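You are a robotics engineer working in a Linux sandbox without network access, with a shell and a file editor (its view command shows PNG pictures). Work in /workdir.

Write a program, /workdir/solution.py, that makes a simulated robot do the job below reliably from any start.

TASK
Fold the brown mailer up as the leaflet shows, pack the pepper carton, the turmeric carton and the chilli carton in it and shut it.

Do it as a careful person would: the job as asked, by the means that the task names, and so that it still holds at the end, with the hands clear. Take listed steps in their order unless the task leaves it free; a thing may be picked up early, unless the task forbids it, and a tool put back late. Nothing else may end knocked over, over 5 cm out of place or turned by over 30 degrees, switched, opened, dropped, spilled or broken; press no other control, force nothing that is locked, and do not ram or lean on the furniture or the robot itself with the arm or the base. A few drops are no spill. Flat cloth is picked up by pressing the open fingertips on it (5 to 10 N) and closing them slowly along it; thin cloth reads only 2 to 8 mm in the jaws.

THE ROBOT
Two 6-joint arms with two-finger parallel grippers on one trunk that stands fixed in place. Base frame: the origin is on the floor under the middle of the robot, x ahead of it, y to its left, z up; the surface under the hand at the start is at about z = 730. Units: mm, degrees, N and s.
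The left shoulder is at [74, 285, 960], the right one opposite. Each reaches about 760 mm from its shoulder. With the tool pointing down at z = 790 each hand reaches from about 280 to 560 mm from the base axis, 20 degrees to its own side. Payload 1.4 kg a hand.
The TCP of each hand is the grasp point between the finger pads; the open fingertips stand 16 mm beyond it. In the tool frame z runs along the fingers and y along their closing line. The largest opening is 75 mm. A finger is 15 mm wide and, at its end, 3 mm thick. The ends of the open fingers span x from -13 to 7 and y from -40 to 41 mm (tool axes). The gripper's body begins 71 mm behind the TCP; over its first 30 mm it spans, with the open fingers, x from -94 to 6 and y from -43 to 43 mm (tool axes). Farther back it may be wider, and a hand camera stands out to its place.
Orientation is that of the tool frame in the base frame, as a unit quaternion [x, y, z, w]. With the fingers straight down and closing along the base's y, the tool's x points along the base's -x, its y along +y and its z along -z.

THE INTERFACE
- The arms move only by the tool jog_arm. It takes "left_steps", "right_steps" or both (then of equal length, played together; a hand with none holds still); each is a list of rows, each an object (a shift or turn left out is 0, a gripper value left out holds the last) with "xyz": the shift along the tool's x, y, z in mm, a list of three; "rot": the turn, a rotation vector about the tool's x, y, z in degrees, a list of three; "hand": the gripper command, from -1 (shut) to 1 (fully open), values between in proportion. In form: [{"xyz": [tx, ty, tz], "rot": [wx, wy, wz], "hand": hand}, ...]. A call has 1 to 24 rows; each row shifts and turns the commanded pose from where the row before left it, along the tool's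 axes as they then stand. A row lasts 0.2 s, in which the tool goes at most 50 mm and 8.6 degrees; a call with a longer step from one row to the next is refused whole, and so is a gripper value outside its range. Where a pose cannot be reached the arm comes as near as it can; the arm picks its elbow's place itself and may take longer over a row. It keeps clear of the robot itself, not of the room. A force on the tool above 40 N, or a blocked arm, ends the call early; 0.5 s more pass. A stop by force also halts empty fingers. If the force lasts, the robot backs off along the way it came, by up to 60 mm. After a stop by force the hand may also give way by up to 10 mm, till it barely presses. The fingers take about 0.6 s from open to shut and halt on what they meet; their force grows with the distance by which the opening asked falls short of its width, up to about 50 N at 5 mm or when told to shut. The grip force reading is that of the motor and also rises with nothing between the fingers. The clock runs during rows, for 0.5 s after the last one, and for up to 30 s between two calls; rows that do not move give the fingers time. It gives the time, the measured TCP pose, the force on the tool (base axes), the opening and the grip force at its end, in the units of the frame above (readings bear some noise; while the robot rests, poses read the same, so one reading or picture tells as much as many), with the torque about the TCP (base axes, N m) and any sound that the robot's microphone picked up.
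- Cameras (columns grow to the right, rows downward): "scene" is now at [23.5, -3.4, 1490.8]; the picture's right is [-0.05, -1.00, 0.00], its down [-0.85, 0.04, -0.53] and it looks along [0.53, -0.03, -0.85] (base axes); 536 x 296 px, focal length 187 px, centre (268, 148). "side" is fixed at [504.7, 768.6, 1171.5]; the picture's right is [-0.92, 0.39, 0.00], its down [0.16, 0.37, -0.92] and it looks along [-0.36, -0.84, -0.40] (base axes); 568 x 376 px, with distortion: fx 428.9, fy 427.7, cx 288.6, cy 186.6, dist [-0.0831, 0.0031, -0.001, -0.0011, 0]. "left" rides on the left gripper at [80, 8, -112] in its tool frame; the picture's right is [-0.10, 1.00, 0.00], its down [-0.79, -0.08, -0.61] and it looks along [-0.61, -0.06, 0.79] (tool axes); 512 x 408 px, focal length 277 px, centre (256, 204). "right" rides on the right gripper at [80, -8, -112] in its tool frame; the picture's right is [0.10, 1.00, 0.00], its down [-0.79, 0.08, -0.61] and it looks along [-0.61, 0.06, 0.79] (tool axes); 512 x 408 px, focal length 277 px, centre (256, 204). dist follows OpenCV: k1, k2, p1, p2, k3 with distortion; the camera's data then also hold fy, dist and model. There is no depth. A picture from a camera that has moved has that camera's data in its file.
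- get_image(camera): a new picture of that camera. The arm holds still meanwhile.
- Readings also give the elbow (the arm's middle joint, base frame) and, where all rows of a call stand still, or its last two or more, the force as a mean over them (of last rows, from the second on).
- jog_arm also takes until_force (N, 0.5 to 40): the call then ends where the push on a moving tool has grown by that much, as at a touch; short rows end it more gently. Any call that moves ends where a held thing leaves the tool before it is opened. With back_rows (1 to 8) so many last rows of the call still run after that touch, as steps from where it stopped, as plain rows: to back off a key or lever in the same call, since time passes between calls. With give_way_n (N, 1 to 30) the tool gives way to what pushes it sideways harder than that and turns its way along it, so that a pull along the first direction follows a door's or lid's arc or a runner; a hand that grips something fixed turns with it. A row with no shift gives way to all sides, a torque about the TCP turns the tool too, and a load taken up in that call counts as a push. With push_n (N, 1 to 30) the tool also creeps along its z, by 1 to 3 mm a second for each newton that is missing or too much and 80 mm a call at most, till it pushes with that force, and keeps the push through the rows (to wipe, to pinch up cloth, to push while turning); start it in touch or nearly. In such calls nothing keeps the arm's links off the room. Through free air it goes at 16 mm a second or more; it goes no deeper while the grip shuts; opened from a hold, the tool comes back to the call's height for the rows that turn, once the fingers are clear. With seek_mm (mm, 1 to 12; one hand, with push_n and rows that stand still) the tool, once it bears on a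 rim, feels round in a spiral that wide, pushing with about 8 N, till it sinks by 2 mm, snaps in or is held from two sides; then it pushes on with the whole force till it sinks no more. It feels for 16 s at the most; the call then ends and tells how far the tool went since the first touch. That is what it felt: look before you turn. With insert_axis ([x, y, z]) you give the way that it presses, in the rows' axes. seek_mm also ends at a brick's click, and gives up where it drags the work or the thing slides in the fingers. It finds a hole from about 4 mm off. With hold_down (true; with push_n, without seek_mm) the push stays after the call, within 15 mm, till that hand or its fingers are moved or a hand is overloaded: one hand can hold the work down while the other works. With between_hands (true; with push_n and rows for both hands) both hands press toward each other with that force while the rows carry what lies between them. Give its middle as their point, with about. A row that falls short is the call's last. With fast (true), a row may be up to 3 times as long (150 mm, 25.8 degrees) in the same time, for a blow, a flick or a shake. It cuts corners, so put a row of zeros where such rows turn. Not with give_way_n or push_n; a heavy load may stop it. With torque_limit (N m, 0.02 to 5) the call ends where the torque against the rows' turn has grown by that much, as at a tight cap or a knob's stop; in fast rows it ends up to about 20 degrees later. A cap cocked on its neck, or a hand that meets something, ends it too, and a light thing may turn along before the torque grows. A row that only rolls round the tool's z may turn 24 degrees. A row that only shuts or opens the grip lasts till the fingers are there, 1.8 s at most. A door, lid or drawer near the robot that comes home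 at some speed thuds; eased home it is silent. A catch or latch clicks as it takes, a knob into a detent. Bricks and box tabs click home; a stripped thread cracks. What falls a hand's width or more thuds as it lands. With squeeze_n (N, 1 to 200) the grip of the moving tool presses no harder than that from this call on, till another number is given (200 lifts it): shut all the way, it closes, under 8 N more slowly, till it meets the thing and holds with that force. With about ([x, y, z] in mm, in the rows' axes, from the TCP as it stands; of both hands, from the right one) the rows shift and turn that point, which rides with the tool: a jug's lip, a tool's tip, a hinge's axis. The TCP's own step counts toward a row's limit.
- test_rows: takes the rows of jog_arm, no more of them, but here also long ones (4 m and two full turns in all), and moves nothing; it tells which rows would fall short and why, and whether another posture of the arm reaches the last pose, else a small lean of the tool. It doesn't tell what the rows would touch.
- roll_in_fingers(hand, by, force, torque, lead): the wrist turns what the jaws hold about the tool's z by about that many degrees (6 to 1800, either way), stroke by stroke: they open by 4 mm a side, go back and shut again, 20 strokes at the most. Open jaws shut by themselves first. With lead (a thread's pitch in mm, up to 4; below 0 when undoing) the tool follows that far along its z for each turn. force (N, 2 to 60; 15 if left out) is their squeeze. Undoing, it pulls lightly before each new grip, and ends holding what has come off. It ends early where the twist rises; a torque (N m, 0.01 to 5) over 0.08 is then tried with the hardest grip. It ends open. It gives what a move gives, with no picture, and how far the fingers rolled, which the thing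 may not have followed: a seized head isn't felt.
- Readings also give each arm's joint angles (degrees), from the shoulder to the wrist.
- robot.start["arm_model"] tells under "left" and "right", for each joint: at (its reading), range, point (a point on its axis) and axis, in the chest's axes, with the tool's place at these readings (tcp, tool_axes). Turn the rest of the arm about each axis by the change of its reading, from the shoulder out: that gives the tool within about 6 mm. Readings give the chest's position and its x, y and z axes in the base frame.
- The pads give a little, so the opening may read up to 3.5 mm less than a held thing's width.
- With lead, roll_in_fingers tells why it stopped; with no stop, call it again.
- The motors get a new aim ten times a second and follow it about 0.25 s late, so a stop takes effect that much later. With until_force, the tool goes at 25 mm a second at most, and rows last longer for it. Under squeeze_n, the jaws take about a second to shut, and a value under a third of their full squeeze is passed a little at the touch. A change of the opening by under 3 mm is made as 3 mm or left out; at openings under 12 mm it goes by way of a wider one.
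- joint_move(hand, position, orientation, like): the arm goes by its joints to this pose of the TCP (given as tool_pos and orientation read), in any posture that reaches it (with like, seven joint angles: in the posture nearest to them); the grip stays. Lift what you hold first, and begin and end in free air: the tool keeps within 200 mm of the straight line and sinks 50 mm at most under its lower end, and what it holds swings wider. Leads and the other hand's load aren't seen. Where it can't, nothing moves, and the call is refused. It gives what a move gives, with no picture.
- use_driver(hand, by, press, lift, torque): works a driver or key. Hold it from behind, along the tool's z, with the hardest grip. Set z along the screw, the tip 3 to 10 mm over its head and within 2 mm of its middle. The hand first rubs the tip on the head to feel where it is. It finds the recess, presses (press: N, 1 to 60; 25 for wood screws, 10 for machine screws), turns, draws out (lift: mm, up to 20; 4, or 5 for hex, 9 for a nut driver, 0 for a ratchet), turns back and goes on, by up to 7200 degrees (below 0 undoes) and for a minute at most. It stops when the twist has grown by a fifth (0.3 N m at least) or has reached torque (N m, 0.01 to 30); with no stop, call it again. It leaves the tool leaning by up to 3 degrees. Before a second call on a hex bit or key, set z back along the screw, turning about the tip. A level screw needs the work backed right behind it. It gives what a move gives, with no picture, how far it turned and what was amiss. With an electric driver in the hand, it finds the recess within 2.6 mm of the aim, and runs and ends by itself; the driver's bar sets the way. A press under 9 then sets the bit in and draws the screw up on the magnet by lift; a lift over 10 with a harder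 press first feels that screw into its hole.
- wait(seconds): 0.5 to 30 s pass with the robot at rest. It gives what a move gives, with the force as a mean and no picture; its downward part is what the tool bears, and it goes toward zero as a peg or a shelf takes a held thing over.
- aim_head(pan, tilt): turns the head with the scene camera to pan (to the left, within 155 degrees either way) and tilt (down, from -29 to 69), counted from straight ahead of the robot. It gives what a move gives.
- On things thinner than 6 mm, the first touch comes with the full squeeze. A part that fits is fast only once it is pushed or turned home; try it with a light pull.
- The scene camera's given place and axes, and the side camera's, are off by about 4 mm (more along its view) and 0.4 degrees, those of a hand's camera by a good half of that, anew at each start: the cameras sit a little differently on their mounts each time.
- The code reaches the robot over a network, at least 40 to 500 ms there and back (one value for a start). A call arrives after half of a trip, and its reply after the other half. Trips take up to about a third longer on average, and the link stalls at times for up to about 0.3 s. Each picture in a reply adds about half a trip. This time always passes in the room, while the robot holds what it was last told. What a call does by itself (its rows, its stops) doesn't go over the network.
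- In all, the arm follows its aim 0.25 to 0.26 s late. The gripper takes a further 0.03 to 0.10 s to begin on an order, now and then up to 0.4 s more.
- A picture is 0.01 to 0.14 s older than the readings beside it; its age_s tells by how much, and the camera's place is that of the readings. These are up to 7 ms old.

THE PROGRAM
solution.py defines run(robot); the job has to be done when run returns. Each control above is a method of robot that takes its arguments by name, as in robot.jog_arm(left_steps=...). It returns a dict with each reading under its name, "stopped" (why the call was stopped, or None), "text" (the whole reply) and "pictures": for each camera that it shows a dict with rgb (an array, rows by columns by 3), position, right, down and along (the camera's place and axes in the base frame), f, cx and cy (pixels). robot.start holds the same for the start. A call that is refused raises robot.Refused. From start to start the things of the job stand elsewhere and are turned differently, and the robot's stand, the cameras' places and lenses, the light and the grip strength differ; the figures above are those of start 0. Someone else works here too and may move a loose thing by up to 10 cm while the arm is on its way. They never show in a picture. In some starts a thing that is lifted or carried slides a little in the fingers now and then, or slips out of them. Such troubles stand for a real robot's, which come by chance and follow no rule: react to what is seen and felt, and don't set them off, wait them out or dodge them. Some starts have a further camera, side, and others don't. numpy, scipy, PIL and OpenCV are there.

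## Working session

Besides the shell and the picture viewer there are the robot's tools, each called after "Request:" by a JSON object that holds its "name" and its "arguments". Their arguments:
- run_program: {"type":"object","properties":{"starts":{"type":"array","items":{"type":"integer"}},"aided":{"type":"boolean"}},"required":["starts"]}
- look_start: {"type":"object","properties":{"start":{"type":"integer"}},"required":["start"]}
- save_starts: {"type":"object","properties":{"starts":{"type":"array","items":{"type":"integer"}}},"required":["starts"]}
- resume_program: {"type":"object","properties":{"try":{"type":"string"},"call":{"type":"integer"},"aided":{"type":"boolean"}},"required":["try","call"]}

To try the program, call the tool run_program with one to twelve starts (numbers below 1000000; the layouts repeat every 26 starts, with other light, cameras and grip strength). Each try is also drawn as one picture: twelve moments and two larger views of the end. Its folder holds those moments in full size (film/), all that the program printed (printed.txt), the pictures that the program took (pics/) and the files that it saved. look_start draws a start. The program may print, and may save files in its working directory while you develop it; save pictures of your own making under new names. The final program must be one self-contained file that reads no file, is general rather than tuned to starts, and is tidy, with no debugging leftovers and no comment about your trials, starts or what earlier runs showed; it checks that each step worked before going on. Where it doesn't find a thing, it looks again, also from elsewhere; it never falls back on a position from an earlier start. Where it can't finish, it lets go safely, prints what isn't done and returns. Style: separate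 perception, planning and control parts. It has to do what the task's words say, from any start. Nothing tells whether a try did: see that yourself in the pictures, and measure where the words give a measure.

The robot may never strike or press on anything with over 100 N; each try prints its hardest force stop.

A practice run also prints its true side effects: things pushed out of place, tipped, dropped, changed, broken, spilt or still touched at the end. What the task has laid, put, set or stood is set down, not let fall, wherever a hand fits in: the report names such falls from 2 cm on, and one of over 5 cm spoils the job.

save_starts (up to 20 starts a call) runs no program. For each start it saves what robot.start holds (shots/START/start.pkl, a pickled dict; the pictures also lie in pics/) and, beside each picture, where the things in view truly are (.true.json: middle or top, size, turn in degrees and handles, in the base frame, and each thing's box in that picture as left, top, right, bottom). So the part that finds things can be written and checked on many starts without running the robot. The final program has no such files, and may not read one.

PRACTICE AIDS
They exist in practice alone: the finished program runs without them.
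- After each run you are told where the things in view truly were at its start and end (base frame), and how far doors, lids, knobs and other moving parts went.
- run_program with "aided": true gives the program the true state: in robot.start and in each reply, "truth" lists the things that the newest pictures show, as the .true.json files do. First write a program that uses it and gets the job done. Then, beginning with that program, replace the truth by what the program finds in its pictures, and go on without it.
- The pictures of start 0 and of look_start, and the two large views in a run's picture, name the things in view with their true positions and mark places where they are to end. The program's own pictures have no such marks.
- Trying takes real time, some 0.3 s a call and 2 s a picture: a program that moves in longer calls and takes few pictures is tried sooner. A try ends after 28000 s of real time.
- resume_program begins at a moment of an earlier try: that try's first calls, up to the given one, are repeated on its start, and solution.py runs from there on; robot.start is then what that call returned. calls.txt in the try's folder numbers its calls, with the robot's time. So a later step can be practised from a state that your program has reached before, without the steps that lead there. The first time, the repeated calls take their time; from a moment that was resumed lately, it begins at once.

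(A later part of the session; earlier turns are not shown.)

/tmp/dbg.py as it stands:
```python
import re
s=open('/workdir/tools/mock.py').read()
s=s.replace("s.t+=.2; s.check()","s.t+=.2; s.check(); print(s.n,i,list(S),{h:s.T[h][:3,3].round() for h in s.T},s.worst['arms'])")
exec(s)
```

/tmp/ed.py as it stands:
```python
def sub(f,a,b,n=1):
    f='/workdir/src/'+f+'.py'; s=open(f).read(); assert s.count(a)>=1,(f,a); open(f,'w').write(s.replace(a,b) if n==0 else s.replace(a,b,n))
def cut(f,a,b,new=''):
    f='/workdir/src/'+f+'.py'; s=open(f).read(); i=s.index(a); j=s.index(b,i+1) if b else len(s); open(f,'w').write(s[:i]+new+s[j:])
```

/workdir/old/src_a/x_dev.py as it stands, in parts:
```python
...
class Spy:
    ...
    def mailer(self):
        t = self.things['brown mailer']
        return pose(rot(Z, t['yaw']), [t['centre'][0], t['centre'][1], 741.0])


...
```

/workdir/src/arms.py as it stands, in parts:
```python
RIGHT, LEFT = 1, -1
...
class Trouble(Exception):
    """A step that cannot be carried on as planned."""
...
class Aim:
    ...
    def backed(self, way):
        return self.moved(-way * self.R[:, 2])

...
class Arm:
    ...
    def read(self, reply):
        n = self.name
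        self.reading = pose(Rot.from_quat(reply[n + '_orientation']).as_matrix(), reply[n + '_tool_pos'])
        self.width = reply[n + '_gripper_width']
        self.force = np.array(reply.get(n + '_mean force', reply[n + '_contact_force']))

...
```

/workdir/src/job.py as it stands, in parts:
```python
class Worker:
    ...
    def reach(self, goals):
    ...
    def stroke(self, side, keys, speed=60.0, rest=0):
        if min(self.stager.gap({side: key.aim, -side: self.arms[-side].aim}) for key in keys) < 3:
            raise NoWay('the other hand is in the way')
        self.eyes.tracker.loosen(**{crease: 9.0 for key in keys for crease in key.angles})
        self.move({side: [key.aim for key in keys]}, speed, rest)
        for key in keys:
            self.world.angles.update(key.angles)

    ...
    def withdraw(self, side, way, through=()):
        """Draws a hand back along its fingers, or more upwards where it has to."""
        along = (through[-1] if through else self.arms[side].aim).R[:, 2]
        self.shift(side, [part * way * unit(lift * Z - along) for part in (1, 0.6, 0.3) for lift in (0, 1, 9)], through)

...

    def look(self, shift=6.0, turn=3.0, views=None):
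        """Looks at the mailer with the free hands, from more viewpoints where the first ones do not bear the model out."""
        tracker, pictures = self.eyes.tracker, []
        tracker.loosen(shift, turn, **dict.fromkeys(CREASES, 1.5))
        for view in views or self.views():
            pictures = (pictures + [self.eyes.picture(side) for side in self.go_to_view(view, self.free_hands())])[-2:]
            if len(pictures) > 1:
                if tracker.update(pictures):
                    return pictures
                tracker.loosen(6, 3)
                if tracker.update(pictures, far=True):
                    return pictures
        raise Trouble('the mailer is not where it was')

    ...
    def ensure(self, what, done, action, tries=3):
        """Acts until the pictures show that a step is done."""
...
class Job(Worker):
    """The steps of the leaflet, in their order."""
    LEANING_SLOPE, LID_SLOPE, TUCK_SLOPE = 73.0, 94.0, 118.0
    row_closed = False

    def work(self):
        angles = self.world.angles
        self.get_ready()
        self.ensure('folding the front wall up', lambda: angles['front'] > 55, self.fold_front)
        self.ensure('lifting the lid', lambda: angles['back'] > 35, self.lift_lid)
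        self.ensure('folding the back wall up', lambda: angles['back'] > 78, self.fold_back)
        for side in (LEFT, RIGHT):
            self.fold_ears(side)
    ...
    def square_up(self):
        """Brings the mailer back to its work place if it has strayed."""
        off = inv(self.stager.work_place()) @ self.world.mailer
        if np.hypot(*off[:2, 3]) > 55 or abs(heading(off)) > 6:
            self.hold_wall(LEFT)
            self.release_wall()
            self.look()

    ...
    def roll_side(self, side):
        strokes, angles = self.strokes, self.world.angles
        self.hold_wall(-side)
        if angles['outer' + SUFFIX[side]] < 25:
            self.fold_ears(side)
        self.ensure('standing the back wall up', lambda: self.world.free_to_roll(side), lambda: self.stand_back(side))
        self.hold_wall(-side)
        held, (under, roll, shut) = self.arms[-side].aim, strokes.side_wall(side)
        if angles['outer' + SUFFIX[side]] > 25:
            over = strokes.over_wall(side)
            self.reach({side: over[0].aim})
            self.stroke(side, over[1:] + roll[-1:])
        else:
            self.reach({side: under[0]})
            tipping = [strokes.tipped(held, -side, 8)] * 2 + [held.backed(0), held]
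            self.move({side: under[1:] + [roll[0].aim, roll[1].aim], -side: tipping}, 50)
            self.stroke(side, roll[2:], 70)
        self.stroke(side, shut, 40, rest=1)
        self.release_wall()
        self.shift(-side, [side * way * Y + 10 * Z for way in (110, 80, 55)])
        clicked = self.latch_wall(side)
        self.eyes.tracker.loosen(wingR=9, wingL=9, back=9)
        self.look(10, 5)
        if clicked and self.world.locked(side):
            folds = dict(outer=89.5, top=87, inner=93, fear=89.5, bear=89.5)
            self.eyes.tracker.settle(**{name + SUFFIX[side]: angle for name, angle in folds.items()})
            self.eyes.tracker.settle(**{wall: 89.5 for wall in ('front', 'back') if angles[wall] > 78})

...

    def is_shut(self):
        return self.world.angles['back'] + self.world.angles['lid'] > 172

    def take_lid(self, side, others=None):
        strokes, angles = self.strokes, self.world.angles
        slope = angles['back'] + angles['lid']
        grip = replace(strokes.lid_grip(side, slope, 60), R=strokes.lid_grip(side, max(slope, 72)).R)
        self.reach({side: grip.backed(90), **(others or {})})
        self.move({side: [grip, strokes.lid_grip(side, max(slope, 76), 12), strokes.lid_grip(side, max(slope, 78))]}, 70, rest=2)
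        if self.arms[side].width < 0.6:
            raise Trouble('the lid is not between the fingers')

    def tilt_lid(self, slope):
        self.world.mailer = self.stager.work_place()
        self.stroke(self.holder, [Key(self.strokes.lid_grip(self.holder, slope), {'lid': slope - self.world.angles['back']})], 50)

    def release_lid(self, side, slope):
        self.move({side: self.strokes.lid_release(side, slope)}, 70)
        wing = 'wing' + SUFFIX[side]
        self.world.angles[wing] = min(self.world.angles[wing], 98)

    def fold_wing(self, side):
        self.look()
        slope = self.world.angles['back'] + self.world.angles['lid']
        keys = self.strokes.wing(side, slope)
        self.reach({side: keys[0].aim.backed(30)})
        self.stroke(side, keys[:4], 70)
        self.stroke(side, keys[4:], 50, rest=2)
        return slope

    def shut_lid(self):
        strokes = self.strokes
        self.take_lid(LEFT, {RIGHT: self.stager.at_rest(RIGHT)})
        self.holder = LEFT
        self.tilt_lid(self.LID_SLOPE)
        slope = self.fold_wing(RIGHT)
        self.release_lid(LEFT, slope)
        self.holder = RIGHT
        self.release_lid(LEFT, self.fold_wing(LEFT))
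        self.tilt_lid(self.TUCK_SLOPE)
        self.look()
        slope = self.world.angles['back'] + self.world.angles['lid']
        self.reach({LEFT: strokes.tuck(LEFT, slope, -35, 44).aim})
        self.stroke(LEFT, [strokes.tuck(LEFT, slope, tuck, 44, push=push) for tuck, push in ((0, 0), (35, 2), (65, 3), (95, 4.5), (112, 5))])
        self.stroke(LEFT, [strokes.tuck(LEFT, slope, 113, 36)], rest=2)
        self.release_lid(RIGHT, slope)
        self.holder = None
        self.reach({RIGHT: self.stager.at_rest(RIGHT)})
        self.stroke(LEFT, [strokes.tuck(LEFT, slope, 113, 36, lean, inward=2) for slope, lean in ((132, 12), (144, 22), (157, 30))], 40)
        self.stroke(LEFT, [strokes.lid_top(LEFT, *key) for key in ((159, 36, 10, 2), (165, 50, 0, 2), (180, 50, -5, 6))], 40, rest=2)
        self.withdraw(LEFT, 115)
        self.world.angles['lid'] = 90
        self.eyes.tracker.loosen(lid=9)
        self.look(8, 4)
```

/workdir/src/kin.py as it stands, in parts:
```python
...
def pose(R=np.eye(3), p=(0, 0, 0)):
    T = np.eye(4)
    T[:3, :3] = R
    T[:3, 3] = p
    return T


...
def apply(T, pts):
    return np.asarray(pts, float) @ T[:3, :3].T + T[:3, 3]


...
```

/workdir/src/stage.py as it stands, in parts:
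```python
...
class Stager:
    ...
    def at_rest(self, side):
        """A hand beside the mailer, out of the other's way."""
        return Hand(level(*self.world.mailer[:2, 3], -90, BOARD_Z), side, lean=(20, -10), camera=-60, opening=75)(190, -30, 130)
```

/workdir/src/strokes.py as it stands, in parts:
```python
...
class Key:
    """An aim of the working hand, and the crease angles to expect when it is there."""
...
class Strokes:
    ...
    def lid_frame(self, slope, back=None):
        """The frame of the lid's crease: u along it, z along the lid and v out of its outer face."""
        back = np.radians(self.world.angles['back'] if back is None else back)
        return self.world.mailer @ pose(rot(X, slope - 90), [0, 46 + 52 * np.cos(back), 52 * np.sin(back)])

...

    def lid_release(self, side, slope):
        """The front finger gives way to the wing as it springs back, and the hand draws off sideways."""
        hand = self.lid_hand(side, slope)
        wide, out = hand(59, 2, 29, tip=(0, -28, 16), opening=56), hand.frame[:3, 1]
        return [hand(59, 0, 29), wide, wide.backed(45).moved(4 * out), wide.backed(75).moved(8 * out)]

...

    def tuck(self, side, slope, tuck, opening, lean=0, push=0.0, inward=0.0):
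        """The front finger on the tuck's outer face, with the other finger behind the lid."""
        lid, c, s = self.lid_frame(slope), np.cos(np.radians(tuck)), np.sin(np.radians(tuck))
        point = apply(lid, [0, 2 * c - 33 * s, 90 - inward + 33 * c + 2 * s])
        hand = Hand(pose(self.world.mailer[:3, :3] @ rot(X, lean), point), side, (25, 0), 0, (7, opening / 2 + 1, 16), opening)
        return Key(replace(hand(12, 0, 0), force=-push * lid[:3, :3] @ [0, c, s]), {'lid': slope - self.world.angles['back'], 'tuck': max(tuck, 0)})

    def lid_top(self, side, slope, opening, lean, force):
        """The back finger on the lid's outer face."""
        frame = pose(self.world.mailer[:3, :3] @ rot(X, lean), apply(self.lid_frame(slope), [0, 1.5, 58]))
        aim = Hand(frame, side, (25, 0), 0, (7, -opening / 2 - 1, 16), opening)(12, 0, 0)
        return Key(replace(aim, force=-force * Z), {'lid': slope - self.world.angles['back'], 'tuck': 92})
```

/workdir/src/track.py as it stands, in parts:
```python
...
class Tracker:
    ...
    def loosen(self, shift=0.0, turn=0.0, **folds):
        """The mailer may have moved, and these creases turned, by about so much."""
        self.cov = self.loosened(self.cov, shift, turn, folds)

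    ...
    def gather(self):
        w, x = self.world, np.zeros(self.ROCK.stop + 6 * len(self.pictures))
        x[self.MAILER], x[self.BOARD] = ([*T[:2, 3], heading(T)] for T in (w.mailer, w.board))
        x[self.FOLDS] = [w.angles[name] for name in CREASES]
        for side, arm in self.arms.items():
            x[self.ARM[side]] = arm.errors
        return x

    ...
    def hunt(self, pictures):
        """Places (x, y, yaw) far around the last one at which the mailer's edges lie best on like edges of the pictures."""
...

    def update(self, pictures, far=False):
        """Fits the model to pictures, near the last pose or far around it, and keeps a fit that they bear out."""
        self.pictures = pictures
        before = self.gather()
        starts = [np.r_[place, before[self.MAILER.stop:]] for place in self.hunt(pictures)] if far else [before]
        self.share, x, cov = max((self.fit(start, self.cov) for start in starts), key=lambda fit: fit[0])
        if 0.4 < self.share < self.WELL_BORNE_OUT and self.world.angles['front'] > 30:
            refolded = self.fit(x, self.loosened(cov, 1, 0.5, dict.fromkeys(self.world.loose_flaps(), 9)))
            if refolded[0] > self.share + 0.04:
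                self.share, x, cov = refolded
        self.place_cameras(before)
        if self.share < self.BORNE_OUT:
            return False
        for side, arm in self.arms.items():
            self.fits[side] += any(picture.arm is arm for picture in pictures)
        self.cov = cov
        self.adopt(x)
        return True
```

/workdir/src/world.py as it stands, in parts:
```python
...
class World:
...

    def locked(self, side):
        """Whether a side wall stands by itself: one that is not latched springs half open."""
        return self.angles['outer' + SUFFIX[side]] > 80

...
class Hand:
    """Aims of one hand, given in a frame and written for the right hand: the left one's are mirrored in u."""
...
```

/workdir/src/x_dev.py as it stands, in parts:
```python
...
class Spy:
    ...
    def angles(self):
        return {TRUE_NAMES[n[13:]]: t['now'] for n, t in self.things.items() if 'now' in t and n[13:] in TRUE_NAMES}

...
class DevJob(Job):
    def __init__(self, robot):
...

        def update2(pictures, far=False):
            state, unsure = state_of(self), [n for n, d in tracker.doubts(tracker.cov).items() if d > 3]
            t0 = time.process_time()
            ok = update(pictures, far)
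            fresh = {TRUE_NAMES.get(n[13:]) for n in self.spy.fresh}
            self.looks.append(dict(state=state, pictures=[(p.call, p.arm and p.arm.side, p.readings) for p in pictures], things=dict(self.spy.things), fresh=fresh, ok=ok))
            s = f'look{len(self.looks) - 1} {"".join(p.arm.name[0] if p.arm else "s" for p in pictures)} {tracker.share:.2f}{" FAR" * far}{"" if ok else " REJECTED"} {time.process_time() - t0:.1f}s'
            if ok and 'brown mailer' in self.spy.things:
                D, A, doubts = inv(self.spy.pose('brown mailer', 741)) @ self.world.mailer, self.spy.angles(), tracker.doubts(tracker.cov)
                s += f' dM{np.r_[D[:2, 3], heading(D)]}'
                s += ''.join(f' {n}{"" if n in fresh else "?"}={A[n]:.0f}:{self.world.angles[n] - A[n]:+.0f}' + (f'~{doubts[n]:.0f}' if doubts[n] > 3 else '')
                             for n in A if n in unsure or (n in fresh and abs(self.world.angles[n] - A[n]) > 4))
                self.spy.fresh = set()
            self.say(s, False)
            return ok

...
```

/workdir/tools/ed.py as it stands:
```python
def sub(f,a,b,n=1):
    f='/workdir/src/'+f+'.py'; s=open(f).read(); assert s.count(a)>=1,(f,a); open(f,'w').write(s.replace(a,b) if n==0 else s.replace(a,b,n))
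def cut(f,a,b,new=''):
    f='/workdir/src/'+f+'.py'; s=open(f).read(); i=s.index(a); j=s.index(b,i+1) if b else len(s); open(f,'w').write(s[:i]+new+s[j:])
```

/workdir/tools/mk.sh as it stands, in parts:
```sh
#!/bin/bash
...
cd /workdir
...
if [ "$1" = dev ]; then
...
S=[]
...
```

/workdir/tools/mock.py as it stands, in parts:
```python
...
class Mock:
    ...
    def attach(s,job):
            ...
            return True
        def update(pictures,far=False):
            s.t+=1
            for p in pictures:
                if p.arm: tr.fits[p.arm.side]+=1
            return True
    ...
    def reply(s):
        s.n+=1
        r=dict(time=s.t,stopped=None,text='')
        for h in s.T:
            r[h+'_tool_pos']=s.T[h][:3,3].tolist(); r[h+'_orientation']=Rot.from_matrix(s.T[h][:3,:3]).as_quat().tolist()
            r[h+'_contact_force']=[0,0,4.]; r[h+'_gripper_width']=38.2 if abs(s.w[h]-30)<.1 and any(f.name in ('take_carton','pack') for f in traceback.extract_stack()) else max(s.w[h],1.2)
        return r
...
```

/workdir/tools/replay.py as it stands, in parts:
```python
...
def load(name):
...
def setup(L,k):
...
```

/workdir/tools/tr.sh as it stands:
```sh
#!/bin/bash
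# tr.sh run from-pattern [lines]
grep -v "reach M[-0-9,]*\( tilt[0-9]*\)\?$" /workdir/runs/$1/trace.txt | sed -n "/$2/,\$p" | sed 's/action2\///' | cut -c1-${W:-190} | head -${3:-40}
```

```bash
cd /workdir; W=200 tools/tr.sh 048_start28 "tilt_lid" 40 | tail -24; ls runs/048_start28 runs/048_start28/pics | tail -30
```

```text
#290 554s EXPERIMENT/fold_wing M387,4,-90 wingR=91 |r [79 16 93] F[ 2  3 -2] w56
#291 557s EXPERIMENT/fold_wing M392,4,-90 wingR=172 |r [56 16 84] F[ 1 -1  6] w4
#292 560s EXPERIMENT/release_lid M391,7,-91 tilt1 |l [129  24 107] F[-2 -2  1] w56
#296 566s look1 ll 0.88 0.7s dM[-1.6 -7.7  0.3] topL=90:-5 wingR=172:-0 tuck=0:+6
#298 572s EXPERIMENT/fold_wing M392,7,-91 wingL=88 |l [78 12 97] F[ 3  3 -1] w56
#299 576s EXPERIMENT/fold_wing M396,6,-92 wingL=172 |l [56 14 86] F[1 1 5] w4
#300 578s EXPERIMENT/release_lid M395,6,-92 wingL=92 |l [130  22 106] F[-1 -2  2] w56
#301 580s EXPERIMENT/tilt_lid M395,6,-92 tilt2 back=91 lid=26 |r [56 30 82] F[1 1 3] w4
#305 585s look2 ll 0.88 1.0s dM[-0.5 -7.3 -0.2] topL=90:-5 wingL=92:+0 lid=26:-1 tuck=0:+4
#307 592s run/EXPERIMENT M401,3,-92 lid=29 tuck=95 |l [ 14 -19 112] F[ 0 -2  4] w44
#308 593s run/EXPERIMENT M402,3,-93 tuck=104 |l [ 14 -15 109] F[ 1 -4  1] w44
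#309 594s run/EXPERIMENT M403,3,-93 tuck=109 |l [ 13 -16 108] F[-0  1  2] w38
#310 595s run/EXPERIMENT M404,2,-93 |l [ 13 -14 108] F[-2  3  2] w34
#311 597s run/EXPERIMENT M404,3,-93 tuck=115 |l [ 12 -11 107] F[-1  2  2] w31
#312 598s run/EXPERIMENT M403,3,-93 tuck=121 |l [ 12  -9 107] F[-1  4 -0] w27
#313 600s run/EXPERIMENT M402,3,-93 |l [ 12  -9 108] F[-1  5  0] w27
#315 602s EXPERIMENT/release_lid M398,2,-93 wingR=132 |r [129   6  91] F[-0  1 -2] w56
#318 607s run/EXPERIMENT M398,2,-93 lid=45 wingR=120 tuck=116 |l [ 12 -28  91] F[-1  3  1] w27
#319 608s run/EXPERIMENT M398,2,-93 lid=59 wingR=104 tuck=114 |l [ 12 -35  75] F[-1  1  2] w27
#320 610s run/EXPERIMENT M398,2,-93 lid=64 |l [ 12 -37  67] F[-2  2  0] w27
#321 611s run/EXPERIMENT M400,1,-93 lid=70 tuck=111 |l [ 11 -37  58] F[0 0 3] w27
#323 614s run/EXPERIMENT M401,0,-92 lid=88 tuck=91 |l [ 13 -53  55] F[ 1 -3  2] w50
#324 616s withdraw/shift M401,0,-92 |l [ 61  -4 158] F[-0  0 -3] w50
#328 620s look3 rl 0.88 1.2s dM[-1.3 -8.  -0.3] topL=90:-5 lid=88:-1 wingR=103:-5 tuck=91:-4
pics
printed.txt
solution.py
trace.txt

runs/048_start28/pics:
326_left.json
326_left.png
332_right.json
332_right.png
334_right.json
334_right.png
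340_left.json
340_left.png
342_left.json
342_left.png
350_left.json
350_left.png
352_left.json
352_left.png
361_right.json
361_right.png
365_right.json
365_right.png
370_right.json
370_right.png
375_right.json
375_right.png
376_left.json
376_left.png
```

```bash
cd /workdir && python3 - <<'E'
import pickle
L=pickle.load(open('runs/048_start28/log.pkl','rb'))['log']
for k,e in enumerate(L):
    r=e['reply']
    if 281+k>=305 and 'left_gripper_width' in r: print(281+k+1,r['left_gripper_width'],r['left_grasp_force'])
E
python3 - <<'E'
import cv2,numpy as np
ims=[cv2.imread(f'/workdir/runs/048_start28/pics/{n}_right.png') for n in (361,365,370)]
cv2.imwrite('/workdir/v/r.png',np.hstack(ims))
E
```

```text
306 43.8 0.2
307 44.1 0.5
308 44.1 1.0
309 38.1 0.5
310 34.2 0.4
311 31.2 0.2
312 26.7 2.6
313 26.7 2.8
315 26.7 2.4
316 26.7 2.8
318 26.7 2.8
319 26.7 2.1
320 26.7 2.4
321 26.7 2.6
323 49.8 0.1
324 49.8 0.0
325 49.8 0.0
326 74.7 0.0
```

View /workdir/v/r.png

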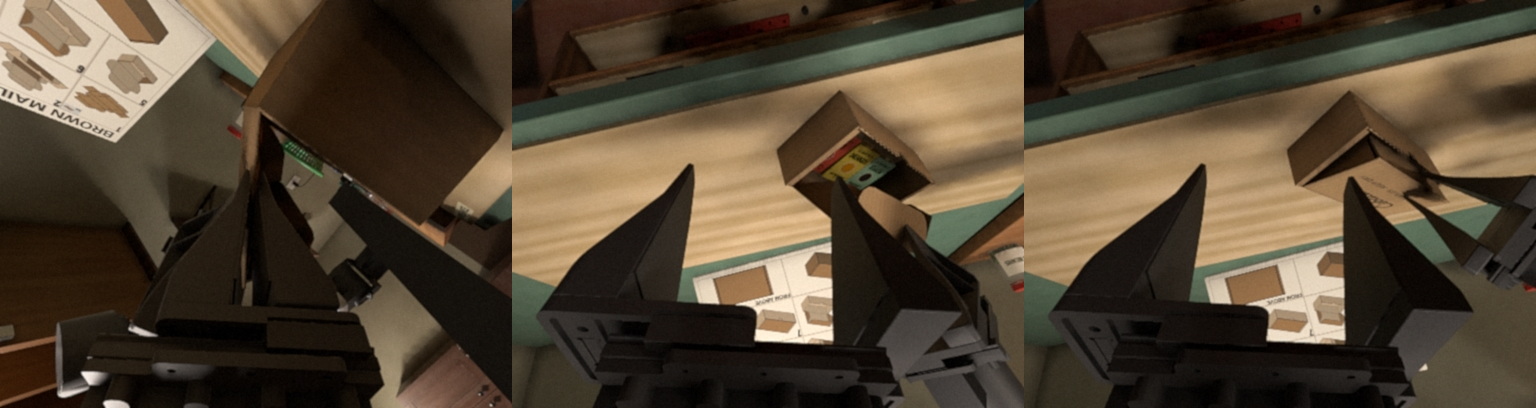

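```bash
cd /workdir/tools && cat > /tmp/p5.py <<'E'
from ed import *
sub('arms',"""        self.width = reply[n + '_gripper_width']
""","""        self.width, self.squeeze = reply[n + '_gripper_width'], reply[n + '_grasp_force']
""")
cut('job','    def is_shut','    def take_lid','''    def is_shut(self):
        return self.world.lid_slope() > 172

''')
sub('world','    def locked(self','''    def lid_slope(self):
        return self.angles['back'] + self.angles['lid']

    def locked(self''')
sub('job','''        strokes, angles = self.strokes, self.world.angles
        slope = angles['back'] + angles['lid']
''','''        strokes, slope = self.strokes, self.world.lid_slope()
''')
sub('job',"slope = self.world.angles['back'] + self.world.angles['lid']","slope = self.world.lid_slope()",0)
cut('job','    def shut_lid',None,'''    def shut_lid(self):
        self.fold_wings()
        opening = self.fold_tuck()
        strokes = self.strokes
        self.stroke(LEFT, [strokes.tuck(LEFT, slope, 118, opening, lean) for slope, lean in ((132, 12), (144, 22), (157, 30))], 40)
        self.stroke(LEFT, [strokes.lid_top(LEFT, *key) for key in ((159, 36, 10, 2), (165, 50, 0, 2), (180, 50, -5, 6))], 40, rest=2)
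        self.withdraw(LEFT, 115)
        self.world.angles['lid'] = 90
        self.eyes.tracker.loosen(lid=9, tuck=9)
        self.look(8, 4)

    def fold_wings(self):
        """The left hand steadies the lid while the right one folds its wing; that one then holds the lid by it for the other."""
        if fallen := self.world.lid_slope() > 112 or self.world.angles['wingL'] > 45:
            keys = self.strokes.lid_prop(LEFT, self.LID_SLOPE)
            self.reach({LEFT: keys[0].aim.backed(60), RIGHT: self.stager.at_rest(RIGHT)})
            self.holder = LEFT
            self.stroke(LEFT, keys)
        else:
            self.square_up()
            self.take_lid(LEFT, {RIGHT: self.stager.at_rest(RIGHT)})
            self.holder = LEFT
            self.tilt_lid(self.LID_SLOPE)
        slope = self.fold_wing(RIGHT)
        if fallen:
            self.withdraw(LEFT, 80)
        else:
            self.release_lid(LEFT, slope)
        self.holder = RIGHT
        for _ in range(2):
            self.tilt_lid(self.LID_SLOPE)
            self.release_lid(LEFT, self.fold_wing(LEFT))
            self.tilt_lid(self.TUCK_SLOPE)
            self.look()
            if self.world.angles['wingL'] > 83:
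                return
        raise Trouble('the left wing does not stay in')

    def fold_tuck(self):
        """Folds the tuck over and pinches it against the lid till the wings stop it. Gives the fingers' opening."""
        tuck, slope = partial(self.strokes.tuck, LEFT, self.world.lid_slope()), self.world.lid_slope()
        self.reach({LEFT: tuck(-35, 44).aim})
        self.stroke(LEFT, [tuck(angle, 44, push=push) for angle, push in ((0, 0), (35, 2), (65, 3), (95, 4.5), (118, 5))])
        for opening in (34, 30, 26, 22, 18):
            self.stroke(LEFT, [tuck(118, opening, push=4)], rest=2)
            if self.arms[LEFT].squeeze > 1.8:
                break
        self.stroke(LEFT, [tuck(118, opening)])
        self.release_lid(RIGHT, slope)
        self.holder = None
        self.reach({RIGHT: self.stager.at_rest(RIGHT)})
        return opening
''')
sub('strokes','''lean=0, push=0.0, inward=0.0):''','''lean=0, push=0.0):''')
sub('strokes','90 - inward + 33','90 + 33')
sub('strokes','''    def lid_release(''','''    def lid_prop(self, side, upright):
        """A fingertip's way in under the tuck of a lid that leans over the mailer, and up with it."""
        tuck, slope = np.radians(self.world.angles['tuck']), self.world.lid_slope()

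        def key(slope, gap):
            spot = apply(self.lid_frame(slope), [0, -28 * np.sin(tuck) - gap * np.cos(tuck), 90 + 28 * np.cos(tuck) - gap * np.sin(tuck)])
            aim = Hand(pose(self.world.mailer[:3, :3], spot), side, (58, 0), 0)(45, 0, 0)
            return Key(aim, {'lid': slope - self.world.angles['back']})

        return [key(slope, 20)] + [key(step, 5) for step in np.linspace(slope, min(slope, upright), 5)]

    def lid_release(''')
E
python3 /tmp/p5.py; head -20 ../src/kin.py
```

```text
from collections import namedtuple
from contextlib import suppress
from copy import copy
from dataclasses import dataclass, field, replace
from itertools import product

import cv2
import numpy as np
from scipy.spatial import cKDTree
from scipy.spatial.transform import Rotation as Rot


def unit(v):
    v = np.asarray(v, float)
    return v / np.linalg.norm(v)


def rot(axis, deg):
    return cv2.Rodrigues(unit(axis) * np.radians(deg))[0]
```

```bash
cd /workdir && sed -i 's/^from itertools import product/from functools import partial\nfrom itertools import product/' src/kin.py && sed -i "s/r\[h+'_contact_force'\]=\[0,0,4.\];/r[h+'_contact_force']=[0,0,4.]; r[h+'_grasp_force']=3*(s.w[h]<27);/" tools/mock.py && cat > /tmp/e2.py <<'E'
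def EXPERIMENT(self):
    strokes=self.strokes
    self.fold_wings()
    slope = self.world.lid_slope()
    self.reach({LEFT: strokes.tuck(LEFT, slope, -35, 44).aim})
    self.stroke(LEFT, [strokes.tuck(LEFT, slope, tuck, 44, push=push) for tuck, push in ((0, 0), (35, 2), (65, 3), (95, 4.5), (100, 4))])
    self.release_lid(RIGHT, slope)
    self.holder = None
    self.reach({RIGHT: self.stager.at_rest(RIGHT)})
    self.stroke(LEFT, [strokes.tuck(LEFT, slope, 95, 44, lean) for slope, lean in ((132, 12), (144, 22), (157, 30))], 40)
    self.stroke(LEFT, [strokes.lid_top(LEFT, *key) for key in ((159, 36, 10, 2), (165, 50, 0, 2), (180, 50, -5, 6))], 40, rest=2)
    self.withdraw(LEFT, 115)
    self.world.angles['lid'] = 90
    self.eyes.tracker.loosen(lid=9, tuck=9)
    self.look(8, 4)
    if self.x_mock: self.world.angles.update(lid=46,tuck=52)
    self.ensure('shutting the lid', self.is_shut, self.shut_lid, 2)
E
cat > /tmp/e3.py <<'E'
exec(open('/tmp/e2.py').read().replace('EXPERIMENT','E2'))
def EXPERIMENT(job):
    job.shut_lid0=job.shut_lid
    def once():
        job.shut_lid=job.shut_lid0; E2(job)
    job.shut_lid=once
    job.work()
E
EXP=/tmp/e3.py tools/mk.sh dev; ALL=1 START=1 python3 tools/mock.py 2>&1 | sed -n '/== shutting/,$p' | cut -c1-170 | tail -52 | head -32; EXP=/tmp/e2.py tools/mk.sh dev - 047_start28:281
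```

```text
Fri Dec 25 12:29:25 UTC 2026
 548s shut_lid/fold_wings.2  l[tuck:f1:-1] 
 548s shut_lid/fold_wings.3  l[tuck:f0:-0] 
 549s shut_lid/fold_wings.4  l[tuck:f0:-1] 
 549s shut_lid/fold_wings.5  l[tuck:f0:-2] 
 551s go_to_view/reach  l[tuck:f0:-2] 
 553s go_to_view/reach  l[tuck:f0:-2] 
 557s fold_wing/reach  l[tuck:f0:-2] 
 558s fold_wings/fold_wing.0  l[tuck:f0:-2] 
 559s fold_wings/fold_wing.1  r[wingR:f1:-2] l[tuck:f0:-2] 
 559s fold_wings/fold_wing.2  r[wingR:f0:3] l[tuck:f0:-2] 
 559s fold_wings/fold_wing.3  r[wingR:f0:3] l[tuck:f0:-2] 
 561s fold_wings/fold_wing.0  r[wingR:f0:-1] l[tuck:f0:-2] 
 562s fold_wings/fold_wing.1  r[tuck:f3:5 wingR:f0:1] l[tuck:f0:-2] 
 562s fold_wings/fold_wing.2  r[wingR:f0:3] l[tuck:f0:-2] 
 562s fold_wings/fold_wing.3  r[lid:f0:-0 wingR:f0:-2] l[tuck:f0:-2] 
 564s withdraw/shift  r[lid:f0:-0 wingR:f0:-2] 
 565s fold_wings/tilt_lid.0  r[lid:f0:-0 wingR:f0:-2] 
 568s go_to_view/reach  r[lid:f0:-0 wingR:f0:-2] 
 571s go_to_view/reach  r[lid:f0:-0 wingR:f0:-2] 
 574s fold_wing/reach  r[lid:f0:-0 wingR:f0:-2] 
 576s fold_wings/fold_wing.0  r[lid:f0:-0 wingR:f0:-2] 
 576s fold_wings/fold_wing.1  r[lid:f0:-0 wingR:f0:-2] l[wingL:f1:-2] 
 576s fold_wings/fold_wing.2  r[lid:f0:-0 wingR:f0:-2] l[wingL:f0:2] 
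 577s fold_wings/fold_wing.3  r[lid:f0:-0 wingR:f0:-2] l[wingL:f0:2] 
 578s fold_wings/fold_wing.0  r[lid:f0:-0 wingR:f0:-2] l[wingL:f0:-1] 
 579s fold_wings/fold_wing.1  r[lid:f0:-0 wingR:f0:-2] l[wingL:f0:1] 
 579s fold_wings/fold_wing.2  r[lid:f0:-0 wingR:f0:-2] l[wingL:f0:3] 
 580s fold_wings/fold_wing.3  r[lid:f0:-0 wingR:f0:-2] l[lid:f2:-0 wingL:f0:-2] 
 583s fold_wings/release_lid  r[lid:f0:-0 wingR:f0:-2] 
 584s fold_wings/tilt_lid.0  r[lid:f2:-0 wingR:f0:-2] 
 588s go_to_view/reach  r[lid:f2:-0 wingR:f0:-2] 
 590s go_to_view/reach  r[lid:f2:-0 wingR:f0:-2] 
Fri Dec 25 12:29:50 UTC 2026
```

Request:
{"name": "resume_program", "arguments": {"try": "047_start28", "call": 281, "aided": true}}

```text
start 28: the program ran to its end; ended at 610 s after 36 calls; force stops 0; side effects: none; picture: runs/049_start28/film.png
truly, at the start (base frame, mm): brown mailer middle [472.0, -66.0, 741.0], turned -45.0 degrees; pepper carton middle [385.0, 172.0, 748.0], turned -72.0 degrees; brown mailer inside top [474.0, -63.0, 742.0], turned -45.0 degrees; turmeric carton middle [704.0, -135.0, 748.0], turned -22.0 degrees; chilli carton middle [714.0, -325.0, 748.0], turned -17.0 degrees; brown mailer left inner wall middle [353.0, 53.0, 741.0], turned to -0.0 degrees (shut 90.0, open 0.0); brown mailer left wall top middle [372.0, 33.0, 741.0], turned to -0.0 degrees (shut 90.0, open 0.0); brown mailer left front ear middle [349.0, -43.0, 741.0], turned to -0.0 degrees (shut 90.0, open 0.0); brown mailer left outer wall middle [392.0, 13.0, 741.0], turned to 0.0 degrees (shut 90.0, open 0.0); brown mailer front wall middle [421.0, -116.0, 741.0], turned to 0.0 degrees (shut 90.0, open 0.0); brown mailer left back ear middle [448.0, 57.0, 741.0], turned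 to 0.0 degrees (shut 90.0, open 0.0); brown mailer right front ear middle [495.0, -188.0, 741.0], turned to -0.0 degrees (shut 90.0, open 0.0); brown mailer left lid wing middle [505.0, 104.0, 741.0], turned to 0.0 degrees (shut 90.0, open 0.0); brown mailer back wall middle [523.0, -15.0, 741.0], turned to -0.0 degrees (shut 90.0, open 0.0); sample parcel work board middle [520.0, -18.0, 735.0], turned -45.0 degrees; brown mailer right outer wall middle [551.0, -145.0, 741.0], turned to 0.0 degrees (shut 90.0, open 0.0)
truly, at the end (base frame, mm): brown mailer middle [399.0, 19.0, 741.0], turned -96.0 degrees; pepper carton middle [411.0, 58.0, 750.0], turned -94.0 degrees; brown mailer inside top [403.0, 18.0, 742.0], turned -96.0 degrees; turmeric carton middle [407.0, 17.0, 750.0], turned -93.0 degrees; chilli carton middle [399.0, -28.0, 750.0], turned -98.0 degrees; brown mailer tuck flap middle [355.0, 24.0, 854.0], turned to 40.0 degrees (shut 90.0, open 0.0); brown mailer right lid wing middle [390.0, -54.0, 810.0], turned to 103.3 degrees (shut 90.0, open 0.0); brown mailer left lid wing middle [406.0, 95.0, 810.0], turned to 92.3 degrees (shut 90.0, open 0.0); brown mailer right wall top middle [390.0, -64.0, 793.0], turned to 88.4 degrees (shut 90.0, open 0.0); brown mailer left wall top middle [408.0, 102.0, 793.0], turned to 90.1 degrees (shut 90.0, open 0.0); brown mailer lid middle [411.0, 18.0, 823.0], turned to 46.4 degrees (shut 90.0, open 0.0); brown mailer right outer wall middle [390.0, -67.0, 767.0], turned to 89.5 degrees (shut 90.0, open 0.0); brown mailer right inner wall middle [391.0, -62.0, 768.0], turned to 90.8 degrees (shut 90.0, open 0.0); brown mailer left front ear middle [382.0, 105.0, 765.0], turned to 89.4 degrees (shut 90.0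, open 0.0); brown mailer left inner wall middle [408.0, 99.0, 768.0], turned to 89.1 degrees (shut 90.0, open 0.0); brown mailer left outer wall middle [409.0, 104.0, 767.0], turned to 89.5 degrees (shut 90.0, open 0.0)
truly, parts that move: brown mailer left inner wall turns from 90 (shut) to 0 (open) degrees: -0 at the start, -0 to 89.1 on the way, 89.1 at the end; brown mailer left wall top turns from 90 (shut) to 0 (open) degrees: -0 at the start, -0 to 90.1 on the way, 90.1 at the end; brown mailer left front ear turns from 90 (shut) to 0 (open) degrees: -0 at the start, -0 to 89.4 on the way, 89.4 at the end; brown mailer left outer wall turns from 90 (shut) to 0 (open) degrees: 0 at the start, 0 to 89.5 on the way, 89.5 at the end; brown mailer front wall turns from 90 (shut) to 0 (open) degrees: 0 at the start, 0 to 90.3 on the way, 90.3 at the end; brown mailer left back ear turns from 90 (shut) to 0 (open) degrees: 0 at the start, 0 to 89.4 on the way, 89.4 at the end; brown mailer right front ear turns from 90 (shut) to 0 (open) degrees: -0 at the start, -0 to 89.4 on the way, 89.4 at the end; brown mailer left lid wing turns from 90 (shut) to 0 (open) degrees: 0 at the start, -0.8 to 172 on the way, 92.3 at the end
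ALL DONE 609.5
```

```bash
cd /workdir; W=200 tools/tr.sh 049_start28 "tilt_lid" 60 | tail -14; cat runs/049_start28/printed.txt
```

```text
#292 559s fold_wings/release_lid M390,6,-91 tilt1 |l [129  24 107] F[-1 -2  0] w56
#293 560s fold_wings/tilt_lid M392,5,-92 tilt1 |r [55 43 85] F[-1 -4  4] w4
#297 566s look1 ll 0.88 0.9s dM[-1.6 -8.1 -0.4] topL=90:-5 lid=3:+0 wingR=172:+0 tuck=0:+6
#299 573s fold_wings/fold_wing M392,4,-92 wingL=87 |l [79 13 97] F[ 2  4 -1] w56
#300 576s fold_wings/fold_wing M395,3,-92 wingL=172 |l [56 14 87] F[1 0 6] w4
#301 578s fold_wings/release_lid M395,3,-92 wingL=92 |l [131  22 107] F[-2 -4  2] w56
#302 580s fold_wings/tilt_lid M396,4,-93 tilt1 lid=26 |r [56 31 81] F[2 0 3] w4
#306 586s look2 ll 0.88 0.9s dM[-1.3 -7.7  0.1] topL=90:-5 wingL=92:-1 lid=26:-1 tuck=0:+4
#308 592s run/EXPERIMENT M396,3,-92 tuck=89 |l [ 15 -25 116] F[ 0 -1  4] w44
#309 594s EXPERIMENT/release_lid M409,1,-96 back=92 lid=31 wingR=103 tuck=79 |r [129   5  92] F[-0 -0 -3] w56
#311 600s run/EXPERIMENT M409,1,-96 lid=68 tuck=65 |l [ 13 -52  59] F[1 0 2] w44
#312 604s run/EXPERIMENT M410,1,-95 lid=87 tuck=40 |l [ 14 -63  58] F[ 2 -3  4] w50
#313 605s withdraw/shift M399,19,-96 lid=46 |l [ 61  -3 158] F[-0 -0 -1] w50
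#317 610s look3 rl 0.80 1.2s dM[-0.5 -7.8 -0.3] topL=90:-5 lid=46:+42 wingR=103:-5 tuck=40:+46
ALL DONE 609.5
```

```bash
cd /workdir && cat tools/dbg.py tools/replay.py; ls tools
```

```text
from lib import *
class R:
    def __init__(s,n): s.start=pickle.load(open(f'/workdir/shots/{n}/start.pkl','rb'))
BOARDS={1:(449,53),2:(520,-18),4:(520,-18),11:(484,-14),15:(414,18),19:(449,-18)}
def job_at(n):
    job=Job(R(n)); T={}
    for f in glob.glob(f'/workdir/shots/{n}/pics/*.true.json'):
        for t in json.load(open(f))['things']: T[t['name']]=t
    w=job.world; b=T.get('sample parcel work board'); w.board=tpose(b,740) if b else level(*BOARDS[n],-45,740)
    w.mailer=tpose(T['brown mailer'],741)
    for c in ('pepper','turmeric','chilli'): w.cartons[c]=tpose(T[c+' carton'],748.5)
    return job
NAMES=[f'f{i}' for i in range(6) for s in 'ab']+['body','motor','cam','rod','j5','l4','j4','fore']
def report(job,side,aim,other=None):
    arm=job.arms[side]; q=arm.solve(aim); so=arm.solids(q,aim.opening); p,r=so.beads()
    d=(TRUNK.distances(p)-r).min(0); h=job.world.headroom(p)-r; h[so.owner<6]=99
    s=f'{arm.name} {aim.point} q{q.round()} m{arm.kin.margin(q):.0f} plat {d.min():.0f}{NAMES[so.owner[d.argmin()]]} floor {h.min():.0f}{NAMES[so.owner[h.argmin()]]}'
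    if other is not None:
        o=job.arms[-side]; D=o.solids(o.solve(other),other.opening).distances(p)-r; i,j=np.unravel_index(D.argmin(),D.shape); s+=f' arms {D.min():.0f} {NAMES[so.owner[j]]}-{NAMES[i]}'
    print(s)
# offline replay of the looks of a dev run
from lib import *
class FakeRobot:
    def __init__(s,start): s.start=start
def load(name):
    d=glob.glob(f'/workdir/runs/{name}')[0]; L=pickle.load(open(d+'/log.pkl','rb')); L['dir']=d
    L['files']=sorted(glob.glob(d+'/pics/*.png')); return L
def rgb_of(L,call):
    cam=L['log'][call]['args']['camera']; pos=np.array(L['log'][call]['reply']['shot']['position'])
    calls=[k for k,e in enumerate(L['log']) if e['call']=='get_image' and e['args']['camera']==cam]
    files=[f for f in L['files'] if f.endswith('_'+cam+'.png')]
    f=files[len(files)-len(calls)+calls.index(call)]
    return cv2.imread(f)[...,::-1].copy(),f
def setup(L,k):
    look=L['looks'][k]; st=look['state']; world=World(); world.__dict__.update(pickle.loads(pickle.dumps(st['world'])))
    arms={s:Arm(s,L['start']) for s in (RIGHT,LEFT)}
    for s,(command,aim,opening,errors,reading,width) in st['arms'].items():
        a=arms[s]; a.set_errors(errors); a.command,a.aim,a.sent_opening,a.reading,a.width=command,Aim(**aim),opening,reading,width
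    tr=Tracker(arms,world); tr.cov=st['cov'].copy(); tr.fits=dict(st['fits']); pics=[]
    for call,side,readings in look['pictures']:
        for s,(r,w) in readings.items(): arms[s].reading,arms[s].width=r,w
        rgb,f=rgb_of(L,call); shot=dict(L['log'][call]['reply']['shot'],rgb=rgb)
        p=Picture(shot,arms.get(side)); p.hide(TRUNK); p.shot=shot; p.file=f
        for o in arms.values(): p.hide(o.solids(o.joints(),o.width))
        pics.append(p)
    return tr,world,pics,look
def show(tr,pics,name='r',cols=2):
    ims=[]
    for p in pics:
        seen=[s for s in tr.sightings if s.picture is p]
        ims.append(draw(p.shot,seen[0],p,f'{tr.share:.2f}') if seen else p.shot['rgb'])
    tile(ims,cols,name)
ang.py
box.py
cal0.py
cal1.py
dbg.py
dev.py
ed.py
flat0.py
fric.py
geo.py
last.sh
lay.py
lib.py
mk.sh
mock.py
opt.py
replay.py
steps.py
stiff.py
t_cart.py
t_cart1.py
t_flat.py
t_fold.py
t_hunt.py
t_pull.py
tr.sh
up.py
```

```bash
cd /workdir/tools && cat lib.py | head -12; cat > /tmp/p6.py <<'E'
from ed import *
cut('track','    def update(self','        self.share, x, cov = max','''    def update(self, pictures, far=False, or_else=None):
        """Fits the model to pictures, near the last pose or far around it, and keeps a fit that they bear out.

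        Other fold angles may be given, which are tried too."""
        self.pictures = pictures
        before = self.gather()
        starts = [np.r_[place, before[self.MAILER.stop:]] for place in self.hunt(pictures)] if far else [before]
        if or_else:
            folds = list({**self.world.angles, **or_else}.values())
            starts += [np.r_[x[:self.FOLDS.start], folds, x[self.FOLDS.stop:]] for x in starts]
''')
sub('job','def look(self, shift=6.0, turn=3.0, views=None):','def look(self, shift=6.0, turn=3.0, views=None, or_else=None):')
sub('job','if tracker.update(pictures):','if tracker.update(pictures, False, or_else):')
sub('job','if tracker.update(pictures, far=True):','if tracker.update(pictures, True, or_else):')
sub('job','''        self.eyes.tracker.loosen(lid=9, tuck=9)
        self.look(8, 4)''','''        self.eyes.tracker.loosen(lid=9, tuck=9)
        self.look(8, 4, or_else=self.SPRUNG_LID)''')
sub('job','''    row_closed = False
''','''    SPRUNG_LID = dict(lid=46.0, tuck=58.0)
    row_closed = False
''')
sub('x_dev','def update2(pictures, far=False):','def update2(pictures, far=False, or_else=None):')
sub('x_dev','ok = update(pictures, far)','ok = update(pictures, far, or_else)')
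E
python3 /tmp/p6.py; sed -i 's/def update(pictures,far=False):/def update(pictures,far=False,or_else=None):/' mock.py; cd ..; tools/mk.sh dev; cd tools; cat > /tmp/t2.py <<'E'
import sys; sys.path.insert(0,'/workdir/tools')
from replay import *
for run in ['049_start28','048_start28','047_start28','047_start29','047_start39','047_start40','047_start41','047_start44']:
    L=load(run); out=run
    for guess in (dict(lid=90,tuck=92),dict(lid=46,tuck=58)):
        tr,world,pics,look=setup(L,len(L['looks'])-1)
        world.angles.update(guess); tr.loosen(tuck=9)
        ok=tr.update(pics); out+=f" | {tr.share:.2f} lid {world.angles['lid']:.0f} tuck {world.angles['tuck']:.0f}"
    print(out)
E
python3 /tmp/t2.py
```

```text
import sys,pickle,glob,json,time,os
sys.path.insert(0,'/workdir/tools')
from dev import tile
for _f in ('kin','blank','solid','arms','world','pic','track','cartons','route','stage','strokes','job'):
    if os.path.exists(f'/workdir/src/{_f}.py'): exec(compile(open(f'/workdir/src/{_f}.py').read(),_f,'exec'),globals())
np.set_printoptions(suppress=True,precision=1,linewidth=170)
TRUE_NAMES = {'front wall': 'front', 'back wall': 'back', 'lid': 'lid', 'tuck flap': 'tuck'}
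for _s in ('left', 'right'):
    for _a, _b in (('front ear', 'fear'), ('back ear', 'bear'), ('lid wing', 'wing'), ('outer wall', 'outer'), ('wall top', 'top'), ('inner wall', 'inner')):
        TRUE_NAMES[f'{_s} {_a}'] = _b + _s[0].upper()
def shots(name):
    """yields (camera, shot, last reply with readings, things so far, fresh names)"""
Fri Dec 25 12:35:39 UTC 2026
049_start28 | 0.82 lid 88 tuck 86 | 0.90 lid 44 tuck 41
048_start28 | 0.86 lid 86 tuck 87 | 0.79 lid 43 tuck 36
047_start28 | 0.92 lid 44 tuck 57 | 0.92 lid 44 tuck 55
047_start29 | 0.86 lid 88 tuck 87 | 0.76 lid 42 tuck 43
047_start39 | 0.88 lid 86 tuck 87 | 0.78 lid 43 tuck -1
047_start40 | 0.89 lid 88 tuck 87 | 0.78 lid 45 tuck 19
047_start41 | 0.84 lid 88 tuck 87 | 0.74 lid 42 tuck 5
047_start44 | 0.82 lid 87 tuck 87 | 0.72 lid 42 tuck 41
```

```bash
cd /workdir && sed -i 's/self.look(8, 4)/self.look(8, 4, or_else=self.SPRUNG_LID)/' /tmp/e2.py && EXP=/tmp/e2.py tools/mk.sh dev - 047_start28:281
```

```text
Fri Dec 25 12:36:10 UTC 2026
```

Request:
{"name": "resume_program", "arguments": {"try": "047_start28", "call": 281, "aided": true}}

```text
start 28: the program ran to its end; ended at 701 s after 74 calls; force stops 0; side effects: none; picture: runs/050_start28/film.png
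truly, at the start (base frame, mm): brown mailer middle [472.0, -66.0, 741.0], turned -45.0 degrees; pepper carton middle [385.0, 172.0, 748.0], turned -72.0 degrees; brown mailer inside top [474.0, -63.0, 742.0], turned -45.0 degrees; turmeric carton middle [704.0, -135.0, 748.0], turned -22.0 degrees; chilli carton middle [714.0, -325.0, 748.0], turned -17.0 degrees; brown mailer left inner wall middle [353.0, 53.0, 741.0], turned to -0.0 degrees (shut 90.0, open 0.0); brown mailer left wall top middle [372.0, 33.0, 741.0], turned to -0.0 degrees (shut 90.0, open 0.0); brown mailer left front ear middle [349.0, -43.0, 741.0], turned to -0.0 degrees (shut 90.0, open 0.0); brown mailer left outer wall middle [392.0, 13.0, 741.0], turned to 0.0 degrees (shut 90.0, open 0.0); brown mailer front wall middle [421.0, -116.0, 741.0], turned to 0.0 degrees (shut 90.0, open 0.0); brown mailer left back ear middle [448.0, 57.0, 741.0], turned to 0.0 degrees (shut 90.0, open 0.0); brown mailer right front ear middle [495.0, -188.0, 741.0], turned to -0.0 degrees (shut 90.0, open 0.0); brown mailer left lid wing middle [505.0, 104.0, 741.0], turned to 0.0 degrees (shut 90.0, open 0.0); brown mailer back wall middle [523.0, -15.0, 741.0], turned to -0.0 degrees (shut 90.0, open 0.0); sample parcel work board middle [520.0, -18.0, 735.0], turned -45.0 degrees; brown mailer right outer wall middle [551.0, -145.0, 741.0], turned to 0.0 degrees (shut 90.0, open 0.0)
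truly, at the end (base frame, mm): brown mailer middle [420.0, 18.0, 741.0], turned -93.0 degrees; pepper carton middle [428.0, 58.0, 750.0], turned -91.0 degrees; turmeric carton middle [432.0, 17.0, 750.0], turned -90.0 degrees; brown mailer right wall top middle [415.0, -66.0, 793.0], turned to 88.5 degrees (shut 90.0, open 0.0); brown mailer left wall top middle [424.0, 102.0, 793.0], turned to 90.1 degrees (shut 90.0, open 0.0); brown mailer right lid wing middle [415.0, -55.0, 775.0], turned to 103.0 degrees (shut 90.0, open 0.0); brown mailer right front ear middle [389.0, -64.0, 765.0], turned to 89.4 degrees (shut 90.0, open 0.0); brown mailer right inner wall middle [415.0, -63.0, 768.0], turned to 90.7 degrees (shut 90.0, open 0.0); brown mailer right outer wall middle [415.0, -68.0, 767.0], turned to 89.5 degrees (shut 90.0, open 0.0); brown mailer left front ear middle [398.0, 103.0, 765.0], turned to 89.4 degrees (shut 90.0, open 0.0); brown mailer left lid wing middle [423.0, 93.0, 775.0], turned to 96.6 degrees (shut 90.0, open 0.0); brown mailer lid middle [420.0, 18.0, 794.0], turned to 87.9 degrees (shut 90.0, open 0.0); brown mailer left inner wall middle [424.0, 99.0, 768.0], turned to 89.1 degrees (shut 90.0, open 0.0); brown mailer left outer wall middle [424.0, 104.0, 767.0], turned to 89.5 degrees (shut 90.0, open 0.0); brown mailer tuck flap middle [375.0, 20.0, 771.0], turned to 91.6 degrees (shut 90.0, open 0.0); brown mailer front wall middle [373.0, 20.0, 767.0], turned to 89.2 degrees (shut 90.0, open 0.0)
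truly, parts that move: brown mailer left inner wall turns from 90 (shut) to 0 (open) degrees: -0 at the start, -0 to 89.1 on the way, 89.1 at the end; brown mailer left wall top turns from 90 (shut) to 0 (open) degrees: -0 at the start, -0 to 90.1 on the way, 90.1 at the end; brown mailer left front ear turns from 90 (shut) to 0 (open) degrees: -0 at the start, -0 to 89.4 on the way, 89.4 at the end; brown mailer left outer wall turns from 90 (shut) to 0 (open) degrees: 0 at the start, 0 to 89.5 on the way, 89.5 at the end; brown mailer front wall turns from 90 (shut) to 0 (open) degrees: 0 at the start, 0 to 90.1 on the way, 89.2 at the end; brown mailer left back ear turns from 90 (shut) to 0 (open) degrees: 0 at the start, 0 to 89.4 on the way, 89.4 at the end; brown mailer right front ear turns from 90 (shut) to 0 (open) degrees: -0 at the start, -0 to 89.4 on the way, 89.4 at the end; brown mailer left lid wing turns from 90 (shut) to 0 (open) degrees: 0 at the start, -0.9 to 172 on the way, 96.6 at the end
#317 611s shutting the lid
ALL DONE 700.4
```

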